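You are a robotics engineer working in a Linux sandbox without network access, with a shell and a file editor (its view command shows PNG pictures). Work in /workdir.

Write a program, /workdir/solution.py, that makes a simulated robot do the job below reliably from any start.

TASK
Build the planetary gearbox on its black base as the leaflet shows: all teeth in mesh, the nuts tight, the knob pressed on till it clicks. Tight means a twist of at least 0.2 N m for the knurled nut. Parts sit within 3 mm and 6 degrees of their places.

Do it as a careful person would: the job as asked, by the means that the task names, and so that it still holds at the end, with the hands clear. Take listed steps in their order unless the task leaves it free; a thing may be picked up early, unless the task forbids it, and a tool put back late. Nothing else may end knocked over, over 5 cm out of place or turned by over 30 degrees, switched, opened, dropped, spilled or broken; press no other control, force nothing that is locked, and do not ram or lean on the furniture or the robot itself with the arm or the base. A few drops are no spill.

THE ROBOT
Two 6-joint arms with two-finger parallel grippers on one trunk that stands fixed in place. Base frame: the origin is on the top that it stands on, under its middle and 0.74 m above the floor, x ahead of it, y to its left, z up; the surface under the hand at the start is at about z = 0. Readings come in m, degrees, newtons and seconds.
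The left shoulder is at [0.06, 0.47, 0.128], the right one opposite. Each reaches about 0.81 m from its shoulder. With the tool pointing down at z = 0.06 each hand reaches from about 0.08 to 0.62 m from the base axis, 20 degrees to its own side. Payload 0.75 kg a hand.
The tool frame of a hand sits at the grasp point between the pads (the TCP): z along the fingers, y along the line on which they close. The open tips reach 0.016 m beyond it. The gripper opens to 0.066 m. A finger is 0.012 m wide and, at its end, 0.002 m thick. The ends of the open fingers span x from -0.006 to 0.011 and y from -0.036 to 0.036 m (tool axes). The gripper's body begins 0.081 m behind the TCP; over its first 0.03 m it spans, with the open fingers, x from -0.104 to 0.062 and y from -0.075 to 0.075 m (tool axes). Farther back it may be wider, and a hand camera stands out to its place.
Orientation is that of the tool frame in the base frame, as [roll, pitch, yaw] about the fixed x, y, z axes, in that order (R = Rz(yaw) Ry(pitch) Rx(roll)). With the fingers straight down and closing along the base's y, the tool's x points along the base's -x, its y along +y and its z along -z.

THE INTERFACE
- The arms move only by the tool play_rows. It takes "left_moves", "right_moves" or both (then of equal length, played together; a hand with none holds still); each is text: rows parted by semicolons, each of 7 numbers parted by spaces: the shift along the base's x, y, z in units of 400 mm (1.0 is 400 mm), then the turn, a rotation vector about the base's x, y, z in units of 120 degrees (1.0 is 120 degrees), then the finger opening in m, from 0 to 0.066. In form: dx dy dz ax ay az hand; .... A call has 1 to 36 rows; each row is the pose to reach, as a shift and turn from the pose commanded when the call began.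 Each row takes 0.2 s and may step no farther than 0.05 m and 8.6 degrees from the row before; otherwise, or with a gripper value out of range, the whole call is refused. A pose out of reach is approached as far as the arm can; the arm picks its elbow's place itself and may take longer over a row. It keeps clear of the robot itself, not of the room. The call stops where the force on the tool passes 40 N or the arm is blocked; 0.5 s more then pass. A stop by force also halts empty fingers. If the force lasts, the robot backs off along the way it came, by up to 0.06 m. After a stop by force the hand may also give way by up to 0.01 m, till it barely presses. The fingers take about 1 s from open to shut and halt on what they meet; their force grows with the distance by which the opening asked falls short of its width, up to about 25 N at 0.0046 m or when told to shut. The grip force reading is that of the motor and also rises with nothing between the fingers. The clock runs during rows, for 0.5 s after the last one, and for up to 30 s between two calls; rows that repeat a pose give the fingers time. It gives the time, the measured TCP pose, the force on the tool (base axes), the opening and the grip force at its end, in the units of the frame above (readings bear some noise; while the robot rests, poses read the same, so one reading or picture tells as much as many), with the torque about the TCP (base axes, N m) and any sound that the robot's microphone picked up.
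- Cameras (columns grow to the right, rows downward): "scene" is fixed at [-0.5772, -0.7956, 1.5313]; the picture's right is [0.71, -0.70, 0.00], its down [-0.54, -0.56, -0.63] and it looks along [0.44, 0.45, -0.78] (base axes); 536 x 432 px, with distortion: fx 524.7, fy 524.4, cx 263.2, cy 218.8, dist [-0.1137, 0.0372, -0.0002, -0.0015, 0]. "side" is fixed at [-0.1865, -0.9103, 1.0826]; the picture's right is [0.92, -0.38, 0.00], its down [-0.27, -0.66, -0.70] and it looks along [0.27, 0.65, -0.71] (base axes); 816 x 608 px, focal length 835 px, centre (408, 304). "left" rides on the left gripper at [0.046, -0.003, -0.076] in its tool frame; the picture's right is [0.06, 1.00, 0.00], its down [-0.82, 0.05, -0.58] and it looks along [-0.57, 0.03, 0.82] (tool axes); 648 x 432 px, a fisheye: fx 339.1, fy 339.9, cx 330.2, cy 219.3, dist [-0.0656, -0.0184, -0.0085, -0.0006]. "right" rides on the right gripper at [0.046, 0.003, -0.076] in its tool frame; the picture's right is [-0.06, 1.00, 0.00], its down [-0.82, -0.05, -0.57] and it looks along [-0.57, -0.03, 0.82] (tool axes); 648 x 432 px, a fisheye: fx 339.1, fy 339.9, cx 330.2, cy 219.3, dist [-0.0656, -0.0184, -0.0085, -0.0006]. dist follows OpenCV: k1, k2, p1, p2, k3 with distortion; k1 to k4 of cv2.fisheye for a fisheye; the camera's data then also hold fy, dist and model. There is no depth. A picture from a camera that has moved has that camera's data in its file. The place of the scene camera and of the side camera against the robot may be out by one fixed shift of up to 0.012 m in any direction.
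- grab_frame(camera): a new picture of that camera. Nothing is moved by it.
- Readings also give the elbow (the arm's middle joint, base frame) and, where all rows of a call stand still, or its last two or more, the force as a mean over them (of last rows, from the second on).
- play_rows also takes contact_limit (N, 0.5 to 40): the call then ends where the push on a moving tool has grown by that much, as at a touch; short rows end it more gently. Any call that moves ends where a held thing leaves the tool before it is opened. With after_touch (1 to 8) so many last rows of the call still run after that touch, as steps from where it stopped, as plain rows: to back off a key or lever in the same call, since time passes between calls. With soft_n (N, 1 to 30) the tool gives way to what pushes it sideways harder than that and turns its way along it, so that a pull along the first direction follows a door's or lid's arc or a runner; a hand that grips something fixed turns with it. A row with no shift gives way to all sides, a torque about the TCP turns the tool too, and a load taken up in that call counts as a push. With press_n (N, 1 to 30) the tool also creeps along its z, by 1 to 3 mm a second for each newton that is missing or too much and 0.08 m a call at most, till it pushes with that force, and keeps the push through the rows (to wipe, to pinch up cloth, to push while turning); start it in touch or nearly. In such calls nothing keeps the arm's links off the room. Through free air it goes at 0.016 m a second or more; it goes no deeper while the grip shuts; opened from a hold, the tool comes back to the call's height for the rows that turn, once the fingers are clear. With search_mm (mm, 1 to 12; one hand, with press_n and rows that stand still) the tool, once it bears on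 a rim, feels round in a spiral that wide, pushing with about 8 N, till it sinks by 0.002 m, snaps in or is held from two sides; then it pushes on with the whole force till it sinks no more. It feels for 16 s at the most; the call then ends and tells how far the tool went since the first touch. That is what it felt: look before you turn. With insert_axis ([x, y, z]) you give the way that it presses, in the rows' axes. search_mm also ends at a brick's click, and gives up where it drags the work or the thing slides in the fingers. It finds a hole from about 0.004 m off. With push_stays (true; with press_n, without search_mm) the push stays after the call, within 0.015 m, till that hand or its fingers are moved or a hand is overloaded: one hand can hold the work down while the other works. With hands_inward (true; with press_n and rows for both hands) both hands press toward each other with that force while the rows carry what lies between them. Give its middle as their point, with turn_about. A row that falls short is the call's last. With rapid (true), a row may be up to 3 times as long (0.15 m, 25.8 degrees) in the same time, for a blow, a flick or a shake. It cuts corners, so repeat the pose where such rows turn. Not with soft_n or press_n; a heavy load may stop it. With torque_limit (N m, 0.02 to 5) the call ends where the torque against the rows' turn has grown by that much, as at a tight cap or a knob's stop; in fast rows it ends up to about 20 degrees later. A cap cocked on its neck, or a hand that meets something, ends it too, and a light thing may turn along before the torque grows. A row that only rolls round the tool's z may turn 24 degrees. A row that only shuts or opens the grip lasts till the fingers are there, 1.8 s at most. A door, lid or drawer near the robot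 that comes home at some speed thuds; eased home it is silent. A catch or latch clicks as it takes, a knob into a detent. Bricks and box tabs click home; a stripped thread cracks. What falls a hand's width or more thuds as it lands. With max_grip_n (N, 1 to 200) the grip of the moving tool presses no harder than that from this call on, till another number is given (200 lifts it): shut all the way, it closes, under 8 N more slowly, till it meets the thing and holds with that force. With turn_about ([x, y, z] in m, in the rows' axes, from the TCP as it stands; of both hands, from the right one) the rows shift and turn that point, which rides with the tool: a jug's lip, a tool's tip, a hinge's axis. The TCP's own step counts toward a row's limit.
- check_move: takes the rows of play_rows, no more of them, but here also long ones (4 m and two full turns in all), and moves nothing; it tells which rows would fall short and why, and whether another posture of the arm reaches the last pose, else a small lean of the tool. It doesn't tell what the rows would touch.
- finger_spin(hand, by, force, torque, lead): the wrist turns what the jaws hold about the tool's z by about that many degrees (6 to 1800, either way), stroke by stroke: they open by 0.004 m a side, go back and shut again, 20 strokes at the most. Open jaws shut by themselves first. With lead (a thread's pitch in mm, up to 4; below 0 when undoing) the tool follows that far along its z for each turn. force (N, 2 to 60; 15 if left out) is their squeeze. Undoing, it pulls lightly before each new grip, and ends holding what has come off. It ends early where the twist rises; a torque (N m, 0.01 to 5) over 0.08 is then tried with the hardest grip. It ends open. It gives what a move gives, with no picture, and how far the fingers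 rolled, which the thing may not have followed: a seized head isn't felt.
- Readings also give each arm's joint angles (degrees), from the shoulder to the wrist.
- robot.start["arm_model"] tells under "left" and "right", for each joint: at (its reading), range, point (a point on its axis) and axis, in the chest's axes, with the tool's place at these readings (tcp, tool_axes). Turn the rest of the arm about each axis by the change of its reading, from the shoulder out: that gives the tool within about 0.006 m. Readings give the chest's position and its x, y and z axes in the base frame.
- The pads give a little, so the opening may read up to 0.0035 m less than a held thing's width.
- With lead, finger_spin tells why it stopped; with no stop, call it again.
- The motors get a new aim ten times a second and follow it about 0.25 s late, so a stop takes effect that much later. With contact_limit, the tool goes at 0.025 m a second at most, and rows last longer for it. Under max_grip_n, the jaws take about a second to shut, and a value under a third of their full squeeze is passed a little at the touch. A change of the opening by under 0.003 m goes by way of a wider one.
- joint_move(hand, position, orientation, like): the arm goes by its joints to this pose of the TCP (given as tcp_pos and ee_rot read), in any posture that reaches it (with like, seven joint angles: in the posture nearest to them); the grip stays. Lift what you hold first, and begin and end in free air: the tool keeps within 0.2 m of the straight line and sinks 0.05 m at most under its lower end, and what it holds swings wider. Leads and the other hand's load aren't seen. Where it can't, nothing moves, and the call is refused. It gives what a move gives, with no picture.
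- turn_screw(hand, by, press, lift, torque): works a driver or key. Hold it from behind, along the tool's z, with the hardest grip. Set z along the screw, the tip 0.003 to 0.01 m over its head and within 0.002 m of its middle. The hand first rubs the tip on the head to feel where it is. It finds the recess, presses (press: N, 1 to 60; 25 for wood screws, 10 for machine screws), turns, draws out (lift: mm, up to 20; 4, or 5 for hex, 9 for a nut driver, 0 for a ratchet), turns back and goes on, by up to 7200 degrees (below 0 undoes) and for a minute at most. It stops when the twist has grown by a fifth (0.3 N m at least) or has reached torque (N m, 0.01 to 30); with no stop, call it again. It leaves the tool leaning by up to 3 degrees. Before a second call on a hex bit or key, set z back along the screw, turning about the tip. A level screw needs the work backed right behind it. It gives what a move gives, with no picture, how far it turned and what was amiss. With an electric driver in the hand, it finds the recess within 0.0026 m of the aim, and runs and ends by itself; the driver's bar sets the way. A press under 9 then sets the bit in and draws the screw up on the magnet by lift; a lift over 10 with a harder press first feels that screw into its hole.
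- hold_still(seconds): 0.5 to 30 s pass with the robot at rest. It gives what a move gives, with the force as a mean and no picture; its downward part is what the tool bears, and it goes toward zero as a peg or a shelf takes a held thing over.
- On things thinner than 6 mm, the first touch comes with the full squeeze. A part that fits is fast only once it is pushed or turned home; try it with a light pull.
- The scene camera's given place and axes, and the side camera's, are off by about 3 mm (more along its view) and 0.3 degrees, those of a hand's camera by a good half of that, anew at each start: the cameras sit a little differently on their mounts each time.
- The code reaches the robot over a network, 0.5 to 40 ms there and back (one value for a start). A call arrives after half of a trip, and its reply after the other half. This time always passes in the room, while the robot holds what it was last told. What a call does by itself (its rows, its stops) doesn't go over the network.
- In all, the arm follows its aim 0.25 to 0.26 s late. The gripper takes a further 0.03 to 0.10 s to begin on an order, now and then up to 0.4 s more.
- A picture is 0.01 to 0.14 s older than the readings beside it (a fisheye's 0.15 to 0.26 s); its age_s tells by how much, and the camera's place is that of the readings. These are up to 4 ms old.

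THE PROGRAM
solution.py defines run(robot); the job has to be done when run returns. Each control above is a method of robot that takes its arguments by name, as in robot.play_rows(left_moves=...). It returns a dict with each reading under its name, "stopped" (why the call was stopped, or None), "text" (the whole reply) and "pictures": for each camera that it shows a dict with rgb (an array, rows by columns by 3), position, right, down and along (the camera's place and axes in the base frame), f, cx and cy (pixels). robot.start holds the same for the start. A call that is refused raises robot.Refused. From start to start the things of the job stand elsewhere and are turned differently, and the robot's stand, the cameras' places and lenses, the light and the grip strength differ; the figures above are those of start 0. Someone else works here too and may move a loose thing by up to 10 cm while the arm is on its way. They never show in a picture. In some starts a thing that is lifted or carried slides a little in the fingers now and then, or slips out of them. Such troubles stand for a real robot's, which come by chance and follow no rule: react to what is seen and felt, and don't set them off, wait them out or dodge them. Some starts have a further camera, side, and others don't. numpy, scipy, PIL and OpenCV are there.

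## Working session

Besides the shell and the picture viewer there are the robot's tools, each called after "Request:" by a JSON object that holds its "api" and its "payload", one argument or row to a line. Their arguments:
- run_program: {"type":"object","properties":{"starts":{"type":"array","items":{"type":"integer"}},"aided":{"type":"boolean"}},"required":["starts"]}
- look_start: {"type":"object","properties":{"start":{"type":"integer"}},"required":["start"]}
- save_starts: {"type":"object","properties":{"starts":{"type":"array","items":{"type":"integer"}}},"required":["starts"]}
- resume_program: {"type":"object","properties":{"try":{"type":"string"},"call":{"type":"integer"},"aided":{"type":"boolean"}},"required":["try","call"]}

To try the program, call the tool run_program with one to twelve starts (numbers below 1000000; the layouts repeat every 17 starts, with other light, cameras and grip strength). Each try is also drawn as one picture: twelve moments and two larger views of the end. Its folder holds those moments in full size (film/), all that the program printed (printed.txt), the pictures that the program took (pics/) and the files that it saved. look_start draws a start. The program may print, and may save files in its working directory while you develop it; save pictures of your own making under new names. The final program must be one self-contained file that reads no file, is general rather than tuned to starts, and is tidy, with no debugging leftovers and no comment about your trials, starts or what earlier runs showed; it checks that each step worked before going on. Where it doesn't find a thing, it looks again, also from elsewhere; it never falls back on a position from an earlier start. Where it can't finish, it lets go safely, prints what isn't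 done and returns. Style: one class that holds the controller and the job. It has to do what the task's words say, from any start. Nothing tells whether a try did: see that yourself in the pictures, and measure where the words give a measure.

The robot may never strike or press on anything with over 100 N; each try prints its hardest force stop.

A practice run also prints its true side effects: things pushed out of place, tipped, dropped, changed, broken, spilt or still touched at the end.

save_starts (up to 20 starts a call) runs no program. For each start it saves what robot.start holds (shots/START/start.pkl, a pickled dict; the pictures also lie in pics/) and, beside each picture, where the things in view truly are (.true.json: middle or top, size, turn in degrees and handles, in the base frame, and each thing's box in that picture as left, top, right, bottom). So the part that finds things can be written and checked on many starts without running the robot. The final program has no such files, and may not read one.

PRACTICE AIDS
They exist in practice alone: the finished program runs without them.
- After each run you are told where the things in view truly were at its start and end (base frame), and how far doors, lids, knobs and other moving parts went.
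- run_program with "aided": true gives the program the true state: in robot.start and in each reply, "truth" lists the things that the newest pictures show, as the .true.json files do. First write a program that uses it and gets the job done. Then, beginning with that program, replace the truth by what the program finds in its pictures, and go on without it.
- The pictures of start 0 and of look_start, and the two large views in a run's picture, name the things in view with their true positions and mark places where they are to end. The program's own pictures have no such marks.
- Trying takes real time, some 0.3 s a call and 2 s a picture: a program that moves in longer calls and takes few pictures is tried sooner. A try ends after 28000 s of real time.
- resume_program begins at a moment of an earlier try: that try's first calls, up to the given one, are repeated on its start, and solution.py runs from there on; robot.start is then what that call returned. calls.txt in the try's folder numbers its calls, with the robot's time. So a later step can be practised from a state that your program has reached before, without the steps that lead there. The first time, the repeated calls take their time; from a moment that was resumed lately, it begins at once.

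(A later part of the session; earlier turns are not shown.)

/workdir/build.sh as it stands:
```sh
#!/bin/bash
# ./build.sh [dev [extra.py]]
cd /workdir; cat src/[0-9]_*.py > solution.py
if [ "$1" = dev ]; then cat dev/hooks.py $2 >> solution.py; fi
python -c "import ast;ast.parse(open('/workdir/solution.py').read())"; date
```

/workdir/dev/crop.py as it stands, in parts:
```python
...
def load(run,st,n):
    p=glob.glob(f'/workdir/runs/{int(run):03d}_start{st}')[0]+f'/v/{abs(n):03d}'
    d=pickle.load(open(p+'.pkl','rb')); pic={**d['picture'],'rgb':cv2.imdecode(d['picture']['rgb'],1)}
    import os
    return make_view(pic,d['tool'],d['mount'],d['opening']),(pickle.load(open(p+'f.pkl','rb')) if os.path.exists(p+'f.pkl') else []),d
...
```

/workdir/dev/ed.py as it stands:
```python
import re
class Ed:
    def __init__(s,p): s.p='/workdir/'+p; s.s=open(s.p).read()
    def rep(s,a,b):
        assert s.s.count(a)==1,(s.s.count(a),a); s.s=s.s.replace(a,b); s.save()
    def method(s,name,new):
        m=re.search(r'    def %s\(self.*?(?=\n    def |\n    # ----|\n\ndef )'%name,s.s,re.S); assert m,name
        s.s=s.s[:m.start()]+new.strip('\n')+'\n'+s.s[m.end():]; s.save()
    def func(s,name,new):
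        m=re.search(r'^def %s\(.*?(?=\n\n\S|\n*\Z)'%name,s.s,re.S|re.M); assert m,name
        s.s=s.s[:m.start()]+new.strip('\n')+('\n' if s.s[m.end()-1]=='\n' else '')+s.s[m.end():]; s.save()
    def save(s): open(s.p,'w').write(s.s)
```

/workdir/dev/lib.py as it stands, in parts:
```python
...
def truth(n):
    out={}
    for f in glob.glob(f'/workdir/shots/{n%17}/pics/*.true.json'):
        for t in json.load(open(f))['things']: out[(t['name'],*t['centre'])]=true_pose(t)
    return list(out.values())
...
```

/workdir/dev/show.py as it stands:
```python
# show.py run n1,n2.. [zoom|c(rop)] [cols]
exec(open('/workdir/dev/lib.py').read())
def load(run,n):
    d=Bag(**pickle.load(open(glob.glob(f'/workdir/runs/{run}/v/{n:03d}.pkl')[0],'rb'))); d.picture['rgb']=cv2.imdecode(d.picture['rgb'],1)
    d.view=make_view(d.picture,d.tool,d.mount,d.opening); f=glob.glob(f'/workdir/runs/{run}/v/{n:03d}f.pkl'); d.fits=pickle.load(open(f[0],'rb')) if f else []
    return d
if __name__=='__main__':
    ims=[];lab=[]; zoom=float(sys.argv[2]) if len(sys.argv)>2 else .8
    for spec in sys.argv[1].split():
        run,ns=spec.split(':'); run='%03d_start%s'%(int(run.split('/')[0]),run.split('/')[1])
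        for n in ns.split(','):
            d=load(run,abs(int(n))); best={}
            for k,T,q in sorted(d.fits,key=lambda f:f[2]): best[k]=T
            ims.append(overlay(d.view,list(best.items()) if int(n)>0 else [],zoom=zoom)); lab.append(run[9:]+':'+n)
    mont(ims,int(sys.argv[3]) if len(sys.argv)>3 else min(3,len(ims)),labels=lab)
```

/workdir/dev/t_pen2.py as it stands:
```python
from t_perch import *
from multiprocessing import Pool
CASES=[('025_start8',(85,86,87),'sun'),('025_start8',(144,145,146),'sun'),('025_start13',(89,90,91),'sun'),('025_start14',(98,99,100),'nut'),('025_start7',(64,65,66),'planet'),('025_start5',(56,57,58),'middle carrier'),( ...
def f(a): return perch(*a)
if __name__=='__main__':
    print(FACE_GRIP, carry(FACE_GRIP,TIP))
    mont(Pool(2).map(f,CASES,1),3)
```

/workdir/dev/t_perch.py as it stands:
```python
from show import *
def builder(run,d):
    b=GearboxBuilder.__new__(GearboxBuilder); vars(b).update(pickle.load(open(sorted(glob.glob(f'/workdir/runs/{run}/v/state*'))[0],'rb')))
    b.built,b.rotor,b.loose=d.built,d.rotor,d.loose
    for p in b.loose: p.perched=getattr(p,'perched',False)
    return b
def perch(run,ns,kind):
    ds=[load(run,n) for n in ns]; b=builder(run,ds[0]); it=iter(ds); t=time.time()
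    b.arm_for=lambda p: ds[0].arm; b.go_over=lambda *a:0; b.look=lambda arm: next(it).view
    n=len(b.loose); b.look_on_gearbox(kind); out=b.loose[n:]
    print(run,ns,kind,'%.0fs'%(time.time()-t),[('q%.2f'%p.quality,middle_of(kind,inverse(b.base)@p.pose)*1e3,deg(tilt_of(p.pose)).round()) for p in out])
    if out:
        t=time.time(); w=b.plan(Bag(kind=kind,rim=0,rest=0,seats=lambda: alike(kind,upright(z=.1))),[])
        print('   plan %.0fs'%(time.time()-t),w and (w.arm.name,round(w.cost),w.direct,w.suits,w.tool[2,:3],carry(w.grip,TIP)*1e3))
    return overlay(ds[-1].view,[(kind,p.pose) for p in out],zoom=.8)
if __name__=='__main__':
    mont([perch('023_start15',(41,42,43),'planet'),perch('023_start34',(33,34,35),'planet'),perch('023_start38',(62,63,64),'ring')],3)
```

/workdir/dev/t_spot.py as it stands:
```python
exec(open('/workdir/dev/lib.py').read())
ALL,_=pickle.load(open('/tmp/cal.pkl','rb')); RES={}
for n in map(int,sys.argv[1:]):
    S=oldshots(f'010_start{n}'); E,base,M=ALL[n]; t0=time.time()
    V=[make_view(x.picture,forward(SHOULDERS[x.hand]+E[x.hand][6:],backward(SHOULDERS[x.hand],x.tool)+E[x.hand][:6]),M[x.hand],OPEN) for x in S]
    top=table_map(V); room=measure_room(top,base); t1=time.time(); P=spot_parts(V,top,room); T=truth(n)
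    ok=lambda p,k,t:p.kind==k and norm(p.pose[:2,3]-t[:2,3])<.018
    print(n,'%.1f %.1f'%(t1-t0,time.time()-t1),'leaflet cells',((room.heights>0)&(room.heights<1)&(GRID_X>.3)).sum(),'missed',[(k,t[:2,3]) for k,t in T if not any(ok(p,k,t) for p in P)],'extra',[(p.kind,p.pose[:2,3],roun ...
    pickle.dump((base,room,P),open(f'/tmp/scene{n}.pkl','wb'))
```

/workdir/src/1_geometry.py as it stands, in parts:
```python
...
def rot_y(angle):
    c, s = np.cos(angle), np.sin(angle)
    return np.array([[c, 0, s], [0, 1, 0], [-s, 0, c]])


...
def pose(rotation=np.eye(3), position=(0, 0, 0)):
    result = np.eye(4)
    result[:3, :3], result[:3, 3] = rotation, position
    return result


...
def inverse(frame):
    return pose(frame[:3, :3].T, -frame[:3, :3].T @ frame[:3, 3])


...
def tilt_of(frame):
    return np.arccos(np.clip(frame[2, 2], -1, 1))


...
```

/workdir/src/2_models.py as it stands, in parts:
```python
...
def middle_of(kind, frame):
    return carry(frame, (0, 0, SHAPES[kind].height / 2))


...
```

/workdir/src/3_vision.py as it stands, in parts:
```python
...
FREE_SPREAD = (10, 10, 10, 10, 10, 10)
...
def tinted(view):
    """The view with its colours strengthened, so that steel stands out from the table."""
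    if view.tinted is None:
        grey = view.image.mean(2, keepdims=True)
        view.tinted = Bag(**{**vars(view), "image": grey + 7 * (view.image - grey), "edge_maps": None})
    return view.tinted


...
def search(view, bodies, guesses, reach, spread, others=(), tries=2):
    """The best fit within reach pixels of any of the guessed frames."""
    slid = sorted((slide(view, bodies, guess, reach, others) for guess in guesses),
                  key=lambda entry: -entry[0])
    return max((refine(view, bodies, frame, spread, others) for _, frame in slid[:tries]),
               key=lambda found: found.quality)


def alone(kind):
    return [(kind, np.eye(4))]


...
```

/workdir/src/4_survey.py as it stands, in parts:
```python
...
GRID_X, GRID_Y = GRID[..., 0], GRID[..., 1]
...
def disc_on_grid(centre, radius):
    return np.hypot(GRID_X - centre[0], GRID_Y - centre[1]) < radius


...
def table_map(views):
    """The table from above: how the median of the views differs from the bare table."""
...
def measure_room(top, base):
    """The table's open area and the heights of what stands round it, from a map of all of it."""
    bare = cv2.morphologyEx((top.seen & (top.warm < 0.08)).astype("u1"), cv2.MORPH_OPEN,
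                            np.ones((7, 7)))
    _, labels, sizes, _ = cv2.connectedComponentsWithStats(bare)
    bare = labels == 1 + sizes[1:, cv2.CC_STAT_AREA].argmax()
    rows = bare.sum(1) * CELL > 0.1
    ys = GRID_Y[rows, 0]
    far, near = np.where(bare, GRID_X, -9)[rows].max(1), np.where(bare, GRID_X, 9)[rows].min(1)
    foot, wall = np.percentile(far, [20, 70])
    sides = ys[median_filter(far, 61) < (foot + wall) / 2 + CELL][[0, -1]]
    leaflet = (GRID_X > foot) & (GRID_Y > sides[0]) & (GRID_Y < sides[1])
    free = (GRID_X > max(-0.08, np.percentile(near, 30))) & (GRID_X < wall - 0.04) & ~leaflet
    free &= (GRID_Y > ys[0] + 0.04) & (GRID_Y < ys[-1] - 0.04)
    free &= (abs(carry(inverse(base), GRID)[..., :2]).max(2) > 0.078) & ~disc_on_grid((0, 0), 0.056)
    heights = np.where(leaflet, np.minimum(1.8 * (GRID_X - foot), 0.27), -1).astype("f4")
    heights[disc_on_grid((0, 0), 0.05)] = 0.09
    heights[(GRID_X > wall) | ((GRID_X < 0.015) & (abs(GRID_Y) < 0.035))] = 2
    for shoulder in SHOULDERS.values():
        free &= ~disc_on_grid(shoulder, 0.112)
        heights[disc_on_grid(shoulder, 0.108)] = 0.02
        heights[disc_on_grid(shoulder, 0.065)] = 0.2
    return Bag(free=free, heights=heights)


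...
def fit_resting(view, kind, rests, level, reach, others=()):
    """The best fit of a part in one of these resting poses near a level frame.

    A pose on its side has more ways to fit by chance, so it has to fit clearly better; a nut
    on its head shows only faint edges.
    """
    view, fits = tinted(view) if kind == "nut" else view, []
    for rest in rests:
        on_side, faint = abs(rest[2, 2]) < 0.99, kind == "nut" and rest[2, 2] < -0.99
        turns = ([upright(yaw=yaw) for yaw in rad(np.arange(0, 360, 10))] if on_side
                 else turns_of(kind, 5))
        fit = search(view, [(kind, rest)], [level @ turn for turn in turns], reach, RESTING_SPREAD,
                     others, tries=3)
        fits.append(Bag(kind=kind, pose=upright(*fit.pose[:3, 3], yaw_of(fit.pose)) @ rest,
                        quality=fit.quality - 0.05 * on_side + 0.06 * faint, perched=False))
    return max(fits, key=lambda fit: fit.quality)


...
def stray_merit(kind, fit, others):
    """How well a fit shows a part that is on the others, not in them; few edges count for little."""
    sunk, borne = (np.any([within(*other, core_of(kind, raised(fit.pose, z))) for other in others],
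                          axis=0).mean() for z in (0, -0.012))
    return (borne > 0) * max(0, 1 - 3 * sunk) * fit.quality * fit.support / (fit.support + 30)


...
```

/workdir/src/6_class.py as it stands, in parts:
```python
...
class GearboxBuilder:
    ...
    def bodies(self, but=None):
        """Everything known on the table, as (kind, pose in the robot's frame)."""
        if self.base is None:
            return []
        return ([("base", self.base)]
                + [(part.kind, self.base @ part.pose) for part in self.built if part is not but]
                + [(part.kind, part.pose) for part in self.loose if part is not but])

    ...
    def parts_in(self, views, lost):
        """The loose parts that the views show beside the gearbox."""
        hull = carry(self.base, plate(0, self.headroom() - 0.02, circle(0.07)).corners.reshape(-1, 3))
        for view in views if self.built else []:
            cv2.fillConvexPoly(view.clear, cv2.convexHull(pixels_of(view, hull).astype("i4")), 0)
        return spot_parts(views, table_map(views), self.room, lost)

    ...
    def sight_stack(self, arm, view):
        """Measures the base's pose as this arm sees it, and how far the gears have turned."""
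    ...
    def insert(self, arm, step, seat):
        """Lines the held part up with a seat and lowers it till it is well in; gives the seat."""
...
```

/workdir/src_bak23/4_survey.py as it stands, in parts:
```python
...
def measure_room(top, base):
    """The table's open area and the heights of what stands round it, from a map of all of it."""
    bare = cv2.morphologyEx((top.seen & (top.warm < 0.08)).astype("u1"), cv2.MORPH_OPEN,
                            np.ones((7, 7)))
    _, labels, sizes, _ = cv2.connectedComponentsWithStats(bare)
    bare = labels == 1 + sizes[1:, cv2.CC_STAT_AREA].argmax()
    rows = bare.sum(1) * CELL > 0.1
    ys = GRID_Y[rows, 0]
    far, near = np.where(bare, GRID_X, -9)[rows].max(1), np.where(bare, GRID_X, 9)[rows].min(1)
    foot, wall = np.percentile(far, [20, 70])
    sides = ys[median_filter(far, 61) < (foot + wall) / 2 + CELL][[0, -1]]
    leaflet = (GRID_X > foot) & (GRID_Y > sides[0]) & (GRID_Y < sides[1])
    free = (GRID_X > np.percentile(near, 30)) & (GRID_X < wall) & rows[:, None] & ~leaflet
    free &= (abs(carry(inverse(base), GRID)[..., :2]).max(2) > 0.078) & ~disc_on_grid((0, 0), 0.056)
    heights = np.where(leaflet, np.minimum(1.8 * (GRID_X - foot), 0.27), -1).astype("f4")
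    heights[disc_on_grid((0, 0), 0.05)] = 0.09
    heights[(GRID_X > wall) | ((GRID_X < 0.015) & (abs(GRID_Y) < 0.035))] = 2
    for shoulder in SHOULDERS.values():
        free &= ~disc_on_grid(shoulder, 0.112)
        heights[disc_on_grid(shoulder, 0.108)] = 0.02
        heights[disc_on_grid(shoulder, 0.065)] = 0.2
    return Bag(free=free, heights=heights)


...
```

```bash
cd /workdir/dev; ls -d ../runs/010_* | sed 's/.*start//' | tr '\n' ' '; sed -i "s/    pickle.dump((base,room,P)/    print('     nuts',[round(float(p.quality),2) for p in P if p.kind=='nut'],'planets',[round(float(p.quality),2) for p in P if p.kind=='planet'])\n    pickle.dump((base,room,P)/" t_spot.py; python t_spot.py $(ls -d ../runs/010_* | sed 's/.*start//') | cut -c1-250;  python - <<'E'
from show import *
T=[(k,t[:2,3]) for n in range(17) for k,t in truth(n)]
a=np.array([t for k,t in T]); print(a.min(0),a.max(0))
E
```

```text
0 1 12 16 2 3 5 6 7 9 0 0.8 6.0 leaflet cells 12900 missed [] extra [('knob', array([ 0.35, -0.24]), 0.6)]
     nuts [0.61, 0.55, 0.51] planets [0.67, 0.65, 0.65, 0.62, 0.59, 0.57]
1 0.8 6.1 leaflet cells 13680 missed [] extra [('knob', array([ 0.23, -0.01]), 0.68)]
     nuts [0.55, 0.52, 0.49] planets [0.78, 0.67, 0.62, 0.58, 0.54, 0.53]
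12 0.8 5.8 leaflet cells 12384 missed [] extra [('knob', array([0.47, 0.05]), 0.6)]
     nuts [0.54, 0.54, 0.45] planets [0.67, 0.59, 0.58, 0.56, 0.55, 0.5]
16 0.7 6.2 leaflet cells 13167 missed [] extra [('knob', array([ 0.39, -0.16]), 0.65)]
     nuts [0.53, 0.5, 0.44] planets [0.72, 0.69, 0.68, 0.68, 0.59, 0.56]
2 0.8 5.3 leaflet cells 12825 missed [] extra [('knob', array([ 0.29, -0.23]), 0.63)]
     nuts [0.53, 0.5, 0.5] planets [0.61, 0.57, 0.57, 0.54, 0.53, 0.51]
3 0.8 5.3 leaflet cells 13542 missed [] extra [('knob', array([ 0.42, -0.31]), 0.65)]
     nuts [0.59, 0.57, 0.5] planets [0.66, 0.63, 0.63, 0.6, 0.59, 0.55]
5 0.8 6.7 leaflet cells 12900 missed [] extra [('knob', array([0.29, 0.09]), 0.68)]
     nuts [0.55, 0.52, 0.48] planets [0.63, 0.6, 0.51, 0.45, 0.45, 0.39]
6 0.8 6.1 leaflet cells 13072 missed [] extra [('knob', array([0.32, 0.17]), 0.6)]
     nuts [0.52, 0.48, 0.48] planets [0.62, 0.59, 0.55, 0.47, 0.46, 0.4]
7 0.8 5.9 leaflet cells 12654 missed [] extra [('knob', array([ 0.46, -0.05]), 0.63)]
     nuts [0.55, 0.54, 0.51] planets [0.63, 0.63, 0.61, 0.61, 0.54, 0.54]
9 0.8 6.1 leaflet cells 13072 missed [] extra [('knob', array([ 0.47, -0.15]), 0.64)]
     nuts [0.51, 0.5, 0.48] planets [0.71, 0.57, 0.56, 0.54, 0.49, 0.48]
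[-0.08 -0.5 ] [0.66 0.47]
```

```bash
cd /workdir/dev; python - <<'E'
from show import *
for n in range(17):
    for k,t in truth(n):
        if t[0,3]<0 or t[0,3]>.58: print(n,k,t[:2,3]*1e3)
E
sed -i 's/tinted(view) if kind == "nut" else view, \[\]/view if LOOKS[kind].hue else tinted(view), []/' ../src/4_survey.py;  python t_spot.py 0 1 12 16 2 3 5 6 7 9 | cut -c1-250
```

```text
0 output carrier [-79.87 168.02]
0 planet [ -15. -116.]
12 nut [ 655. -289.]
14 planet [  -6. -257.]
0 1.0 6.8 leaflet cells 12900 missed [] extra [('knob', array([ 0.35, -0.24]), 0.6)]
     nuts [0.61, 0.55, 0.51] planets [0.75, 0.72, 0.72, 0.72, 0.72, 0.69]
1 0.9 6.4 leaflet cells 13680 missed [] extra [('knob', array([ 0.23, -0.01]), 0.68)]
     nuts [0.55, 0.52, 0.49] planets [0.79, 0.75, 0.69, 0.65, 0.65, 0.64]
12 0.9 6.8 leaflet cells 12384 missed [] extra [('knob', array([0.47, 0.05]), 0.6)]
     nuts [0.54, 0.54, 0.45] planets [0.71, 0.67, 0.67, 0.67, 0.67, 0.56]
16 0.9 6.8 leaflet cells 13167 missed [] extra [('knob', array([ 0.39, -0.16]), 0.65)]
     nuts [0.53, 0.5, 0.44] planets [0.76, 0.75, 0.73, 0.7, 0.68, 0.66]
2 0.8 5.6 leaflet cells 12825 missed [] extra [('knob', array([ 0.29, -0.23]), 0.63)]
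     nuts [0.53, 0.5, 0.5] planets [0.66, 0.63, 0.63, 0.62, 0.61, 0.58]
3 0.9 6.1 leaflet cells 13542 missed [] extra [('knob', array([ 0.42, -0.31]), 0.65)]
     nuts [0.59, 0.57, 0.5] planets [0.72, 0.72, 0.72, 0.71, 0.68, 0.63]
5 0.9 6.7 leaflet cells 12900 missed [] extra [('knob', array([0.29, 0.09]), 0.68), ('planet', array([0.64, 0.14]), 0.38)]
     nuts [0.55, 0.52, 0.48] planets [0.67, 0.61, 0.61, 0.57, 0.56, 0.53, 0.38]
6 0.8 6.2 leaflet cells 13072 missed [] extra [('knob', array([0.32, 0.17]), 0.6)]
     nuts [0.52, 0.48, 0.48] planets [0.65, 0.64, 0.63, 0.61, 0.57, 0.55]
7 0.9 5.8 leaflet cells 12654 missed [] extra [('knob', array([ 0.46, -0.05]), 0.63)]
     nuts [0.55, 0.54, 0.51] planets [0.73, 0.71, 0.71, 0.69, 0.65, 0.64]
9 0.8 5.5 leaflet cells 13072 missed [] extra [('knob', array([ 0.47, -0.15]), 0.64)]
     nuts [0.51, 0.5, 0.48] planets [0.72, 0.69, 0.65, 0.62, 0.62, 0.58]
```

```bash
cd /workdir && cat > /tmp/e.py <<'E'
import sys; sys.path.insert(0,'dev')
from ed import Ed
s=Ed('src/4_survey.py')
s.rep('''(GRID_X > max(-0.08, np.percentile(near, 30)))''','''(GRID_X > np.percentile(near, 30))''')
s.rep('''        free &= ~disc_on_grid(shoulder, 0.112)
''','''        free &= np.hypot(np.maximum(GRID_X - shoulder[0], 0), GRID_Y - shoulder[1]) > 0.112
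''')
E
python /tmp/e.py; cd dev; grep -B4 "=hunt" ../runs/023_start34/dev.txt | grep -o "#[0-9]*" | tr '\n' ' '; ls ../runs/023_start34/v | grep -v state | tail -1;  cat > t_hunt2.py <<'E'
from t_perch import *
run='023_start34'; N=int(sorted(glob.glob(f'/workdir/runs/{run}/v/[0-9][0-9][0-9].pkl'))[-1][-7:-4])
for a in (N-59,N-39,N-19):
    ds=[load(run,n) for n in range(a,a+20)]; b=builder(run,ds[0]); V=[d.view for d in ds]; b.room=measure_room(table_map(V),b.base)
    print([('%s@%.0f q%.2f'%(p.kind,deg(tilt_of(p.pose)),p.quality),p.pose[:2,3]) for p in b.parts_in(V,'planet') if p.kind=='planet'])
E
python t_hunt2.py; python t_spot.py 0 1 | cut -c1-200; cat > t_pen3.py <<'E'
from t_perch import *
import t_perch, show
from multiprocessing import Pool
CASES=[('026_start2',(136,137,138),'nut'),('026_start8',(120,121,122),'nut')]
def f(a):
    run,ns,kind=a; ds=[load(run,n) for n in ns]; b=builder(run,ds[0]); arm=ds[0].arm; s=''
    for d in ds:
        view=d.view; b.sight_stack(arm,view); view.eye=b.base@inverse(arm.base)@view.eye; others=b.bodies()
        t=[t for t in d.truth if 'nut' in t['name'] and t['tilt']>90][0]; c=np.array(t['centre'])+np.r_[b.base[:2,3]-[.348,-.05],0]
        for v in view,tinted(view):
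            f=search(v,alone(kind),[pose(rot_y(pi),c+[0,0,.008])],15,FREE_SPREAD,others); s+=' q%.2f/%.0f m%.2f %s'%(f.quality,f.support,stray_merit(kind,f,others),((middle_of(kind,f.pose)-c)*1e3).round())
        s+='\n'
    return s
if __name__=='__main__': print(*Pool(2).map(f,CASES,1))
E
python t_pen3.py
```

```text
#120 #120 #120 194.pkl
[]
[('planet@90 q0.31', array([ 0.56, -0.34]))]
[('planet@0 q0.32', array([0.02, 0.06])), ('planet@0 q0.30', array([-0.03,  0.08]))]
0 0.9 6.0 leaflet cells 12900 missed [] extra [('knob', array([ 0.35, -0.24]), 0.6)]
     nuts [0.61, 0.55, 0.51] planets [0.75, 0.72, 0.72, 0.72, 0.72, 0.69]
1 0.8 6.0 leaflet cells 13680 missed [] extra [('knob', array([ 0.23, -0.01]), 0.68)]
     nuts [0.55, 0.52, 0.49] planets [0.79, 0.75, 0.69, 0.65, 0.65, 0.64]
 q0.50/112 m0.13 [ 2.  1. -2.] q0.47/108 m0.13 [ 1.  1. -2.]
 q0.48/78 m0.13 [ 1.  1. -2.] q0.48/89 m0.17 [-0.  1. -2.]
 q0.47/97 m0.06 [ 0.  2. -5.] q0.42/90 m0.11 [ 1.  1. -2.]
  q0.60/106 m0.29 [-0. -1. -0.] q0.57/101 m0.27 [-0. -1. -0.]
 q0.58/115 m0.02 [-0.  2. -4.] q0.59/116 m0.05 [-0.  2. -4.]
 q0.58/118 m0.08 [ 1.  0. -2.] q0.61/124 m0.12 [ 1.  0. -2.]
```

```bash
cd /workdir && sed -i 's/for z in (0, -0.012))/for z in (0.004, -0.012))/' src/4_survey.py && cd dev && sed -i "s/^CASES=.*/CASES=[('026_start2',(136,137,138),'nut'),('026_start8',(120,121,122),'nut'),('025_start8',(85,86,87),'sun'),('025_start13',(89,90,91),'sun'),('025_start7',(124,125,126),'sun'),('025_start7',(64,65,66),'planet'),('025_start5',(104,105,106),'planet'),('023_start38',(62,63,64),'ring')]/" t_pen2.py && time python -u t_pen2.py | grep -v plan.[0-9] | tail -8
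```

```text
026_start8 (120, 121, 122) nut 53s [('q0.52', array([ -7.06, -27.29,  86.46]), np.float64(177.0))]
025_start8 (85, 86, 87) sun 18s [('q0.51', array([ -6.8 , -10.77,  74.83]), np.float64(88.0))]
025_start13 (89, 90, 91) sun 16s [('q0.57', array([ 3.8 , -6.32, 91.12]), np.float64(23.0))]
025_start7 (124, 125, 126) sun 22s [('q0.57', array([-0.62,  8.83, 92.01]), np.float64(26.0))]
025_start7 (64, 65, 66) planet 17s [('q0.63', array([-7.27, 27.2 , 68.93]), np.float64(100.0))]
026_start2 (136, 137, 138) nut 140s []
025_start5 (104, 105, 106) planet 23s [('q0.52', array([-17.15,  21.18,  66.92]), np.float64(80.0))]
023_start38 (62, 63, 64) ring 42s [('q0.62', array([ -2.36,  -2.27, 104.56]), np.float64(8.0))]
real	3m3.410s
user	5m36.728s
sys	0m0.257s
```

```bash
cd /workdir && cat src/1_geometry.py; ./build.sh; python -m pyflakes solution.py 2>&1 | head; awk 'length>105' solution.py | wc -l; grep -n "^class" solution.py
```

```text
"""Builds the two-stage planetary gearbox with two arms and their hand cameras.

Parts are found by colour and measured by fitting edge models to the pictures. The arms'
readings are corrected against the gearbox base, and each part is aimed at its seat from a
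picture that shows both. Lengths are in metres, but the part drawings are in millimetres.
"""
from itertools import product
from types import SimpleNamespace as Bag

import cv2
import numpy as np
from numpy import degrees as deg, pi, radians as rad
from numpy.linalg import norm
from scipy.ndimage import median_filter
from scipy.optimize import least_squares
from scipy.spatial.transform import Rotation

MM = 1e-3


# ---------------------------------------------------------------- poses

def rot_y(angle):
    c, s = np.cos(angle), np.sin(angle)
    return np.array([[c, 0, s], [0, 1, 0], [-s, 0, c]])


def rot_z(angle):
    c, s = np.cos(angle), np.sin(angle)
    return np.array([[c, -s, 0], [s, c, 0], [0, 0, 1]])


def rot_exp(vector):
    return cv2.Rodrigues(np.asarray(vector, float))[0]


def rot_log(matrix):
    return Rotation.from_matrix(matrix).as_rotvec()


def pose(rotation=np.eye(3), position=(0, 0, 0)):
    result = np.eye(4)
    result[:3, :3], result[:3, 3] = rotation, position
    return result


def upright(x=0.0, y=0.0, z=0.0, yaw=0.0):
    return pose(rot_z(yaw), (x, y, z))


def inverse(frame):
    return pose(frame[:3, :3].T, -frame[:3, :3].T @ frame[:3, 3])


def carry(frame, points):
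    return np.asarray(points) @ frame[:3, :3].T + frame[:3, 3]


def raised(frame, height):
    return upright(z=height) @ frame


def yaw_of(frame):
    return np.arctan2(frame[1, 0] - frame[0, 1], frame[0, 0] + frame[1, 1])


def tilt_of(frame):
    return np.arccos(np.clip(frame[2, 2], -1, 1))


def twist(start, end):
    """Shift and rotation vector from one pose to another."""
    return np.r_[end[:3, 3] - start[:3, 3], rot_log(end[:3, :3] @ start[:3, :3].T)]


def part_way(start, end, share):
    move = share * twist(start, end)
    return pose(rot_exp(move[3:]) @ start[:3, :3], start[:3, 3] + move[:3])


def nearest(frames, frame):
    return min(frames, key=lambda other: norm((other - frame)[:3] * [0.01, 0.01, 0.01, 1]))


def near(a, b, distance):
    """Whether two poses are within a distance, a degree counting as about a millimetre."""
    return norm(twist(a, b) * [1, 1, 1, 0.06, 0.06, 0.05]) < distance


def wrap(angle, period=2 * pi):
    return (angle + period / 2) % period - period / 2


def unit(angle):
    return np.stack([np.cos(angle), np.sin(angle)], -1)


def lean_for(held):
    """The hand's lean at which a part with this pose in the tool frame stands upright."""
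    return np.arctan2(-held[0, 2], -held[2, 2])


def tool_pose(position, heading, lean=0.0):
    """Fingers down, the camera facing the heading, the tips leaning that way by lean."""
    return pose(rot_z(heading) @ rot_y(pi - lean), position)


# ---------------------------------------------------------------- the robot's build

SHOULDERS = {"left": np.array([0.06, 0.47, 0.128]), "right": np.array([0.06, -0.47, 0.128])}
UPPER_ARM, FOREARM, WRIST = np.array([0.06, 0, 0.3]), 0.3, 0.1997
JOINT_LOW, JOINT_HIGH = rad([-170, -70, 24, -100, 14, -165]), rad([170, 66, 170, 100, 120, 165])
STICTION = rad([0.10, 0.95, 0.22, 0.12, 0.14, 0.12])  # how far each joint trails its aim
OPEN = 0.066
TIP = np.array([3.7, 0, 15.3]) * MM  # middle of the fingertips in the tool frame
NUT_TIP = np.array([2.4, 0, 15.3]) * MM  # a nut is turned nearer the axis that the hand rolls about
PINCH = TIP - [0, 0, 4 * MM]  # where a part pivots between the fingers
SIGHT = rot_y(rad(-26))  # its z is the hand camera's line of sight to that point
FINGER_EDGES = np.array([[(18.43, 24.2, -35), (8.58, 1.73, 15.29)],
                         [(-1.11, 0, 15.37), (-24.96, 6.62, -50)],
                         [(8.58, 0, 15.3), (-1.11, 0, 15.37)]]) * MM
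FINGER_OUTLINE = np.array([(8.58, 0, 15.3), (8.58, 1.73, 15.29), (18.43, 24.2, -35),
                           (28.5, 25, -46.7), (29, 60, -47), (0, 60, -80), (-29.4, 7.8, -62),
                           (-1.11, 0, 15.37)]) * MM


def forward(shoulder, q):
    turn = rot_z(q[0]) @ rot_y(q[1])
    elbow = shoulder + turn @ UPPER_ARM
    turn = turn @ rot_y(q[2])
    wrist = elbow + FOREARM * turn[:, 2]
    turn = turn @ rot_z(q[3]) @ rot_y(q[4]) @ rot_z(q[5])
    return pose(turn, wrist + WRIST * turn[:, 2])


def backward(shoulder, tool):
    """Joint angles for a tool pose; a pose out of reach gives a stretched elbow."""
    wrist = tool[:3, 3] - WRIST * tool[:3, 2] - shoulder
    upper, kink = norm(UPPER_ARM), np.arctan2(UPPER_ARM[0], UPPER_ARM[2])
    span = min(norm(wrist), upper + FOREARM - 1e-9)
    waist = np.arctan2(wrist[1], wrist[0])
    lift = np.arctan2(norm(wrist[:2]), wrist[2]) - kink
    lift -= np.arccos((upper ** 2 + span ** 2 - FOREARM ** 2) / (2 * upper * span))
    elbow = pi + kink - np.arccos((upper ** 2 + FOREARM ** 2 - span ** 2) / (2 * upper * FOREARM))
    m = (rot_z(waist) @ rot_y(lift + elbow)).T @ tool[:3, :3]
    return np.array([waist, lift, elbow, np.arctan2(m[1, 2], m[0, 2]), tilt_of(m),
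                     np.arctan2(m[2, 1], -m[2, 0])])


def jacobian(shoulder, q):
    here = forward(shoulder, q)
    return np.array([twist(here, forward(shoulder, q + 1e-5 * e)) for e in np.eye(6)]).T / 1e-5


def joint_margin(q):
    return min((q - JOINT_LOW).min(), (JOINT_HIGH - q).min())


def both_fingers(points, opening):
    return [(points + [0, opening / 2, 0]) * [1, side, 1] for side in (1, -1)]


def block_points(x, y, z, spacing=7.5):
    """Points over the front face of a block with these bounds, and along its back edges."""
    x, y = (np.linspace(*span, 2 + int(np.ptp(span) / spacing)) for span in (x, y))
    return np.array([*product(x, y, z[:1]), *product(x[[0, -1]], y[::2], z[1:])])


FINGER_POINTS = np.vstack([
    *np.linspace([(8.6, 0, 15.3), (8.6, 2, 15.3), (-1.1, 0, 15.3), (-1.1, 2, 15.3)],
                 [(18.5, 5, -35), (18.5, 24.5, -35), (-19.5, 5, -35), (-19.5, 24.5, -35)], 8),
    block_points((-27, 27), (6, 27), (-47, -65))]) * MM
PALM_POINTS = np.vstack([block_points((-32, 32), (-75, 75), (-81, -110)),
                         block_points((38, 62), (-18, 18), (-70, -105)),
                         block_points((-108, -40), (-24, 24), (-86, -135))]) * MM


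def hand_points(opening):
    """Points on the outside of the hand, in the tool frame."""
    return np.vstack(both_fingers(FINGER_POINTS, opening) + [PALM_POINTS])


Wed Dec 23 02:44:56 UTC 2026
python3.13: No module named pyflakes
2
982:class GearboxBuilder:
```

```bash
cd /workdir && cp -r src src_bak27 && ./build.sh && grep -c "" solution.py && grep -n "truth\|open(" solution.py | head
```

```text
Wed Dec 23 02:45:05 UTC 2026
1813
```

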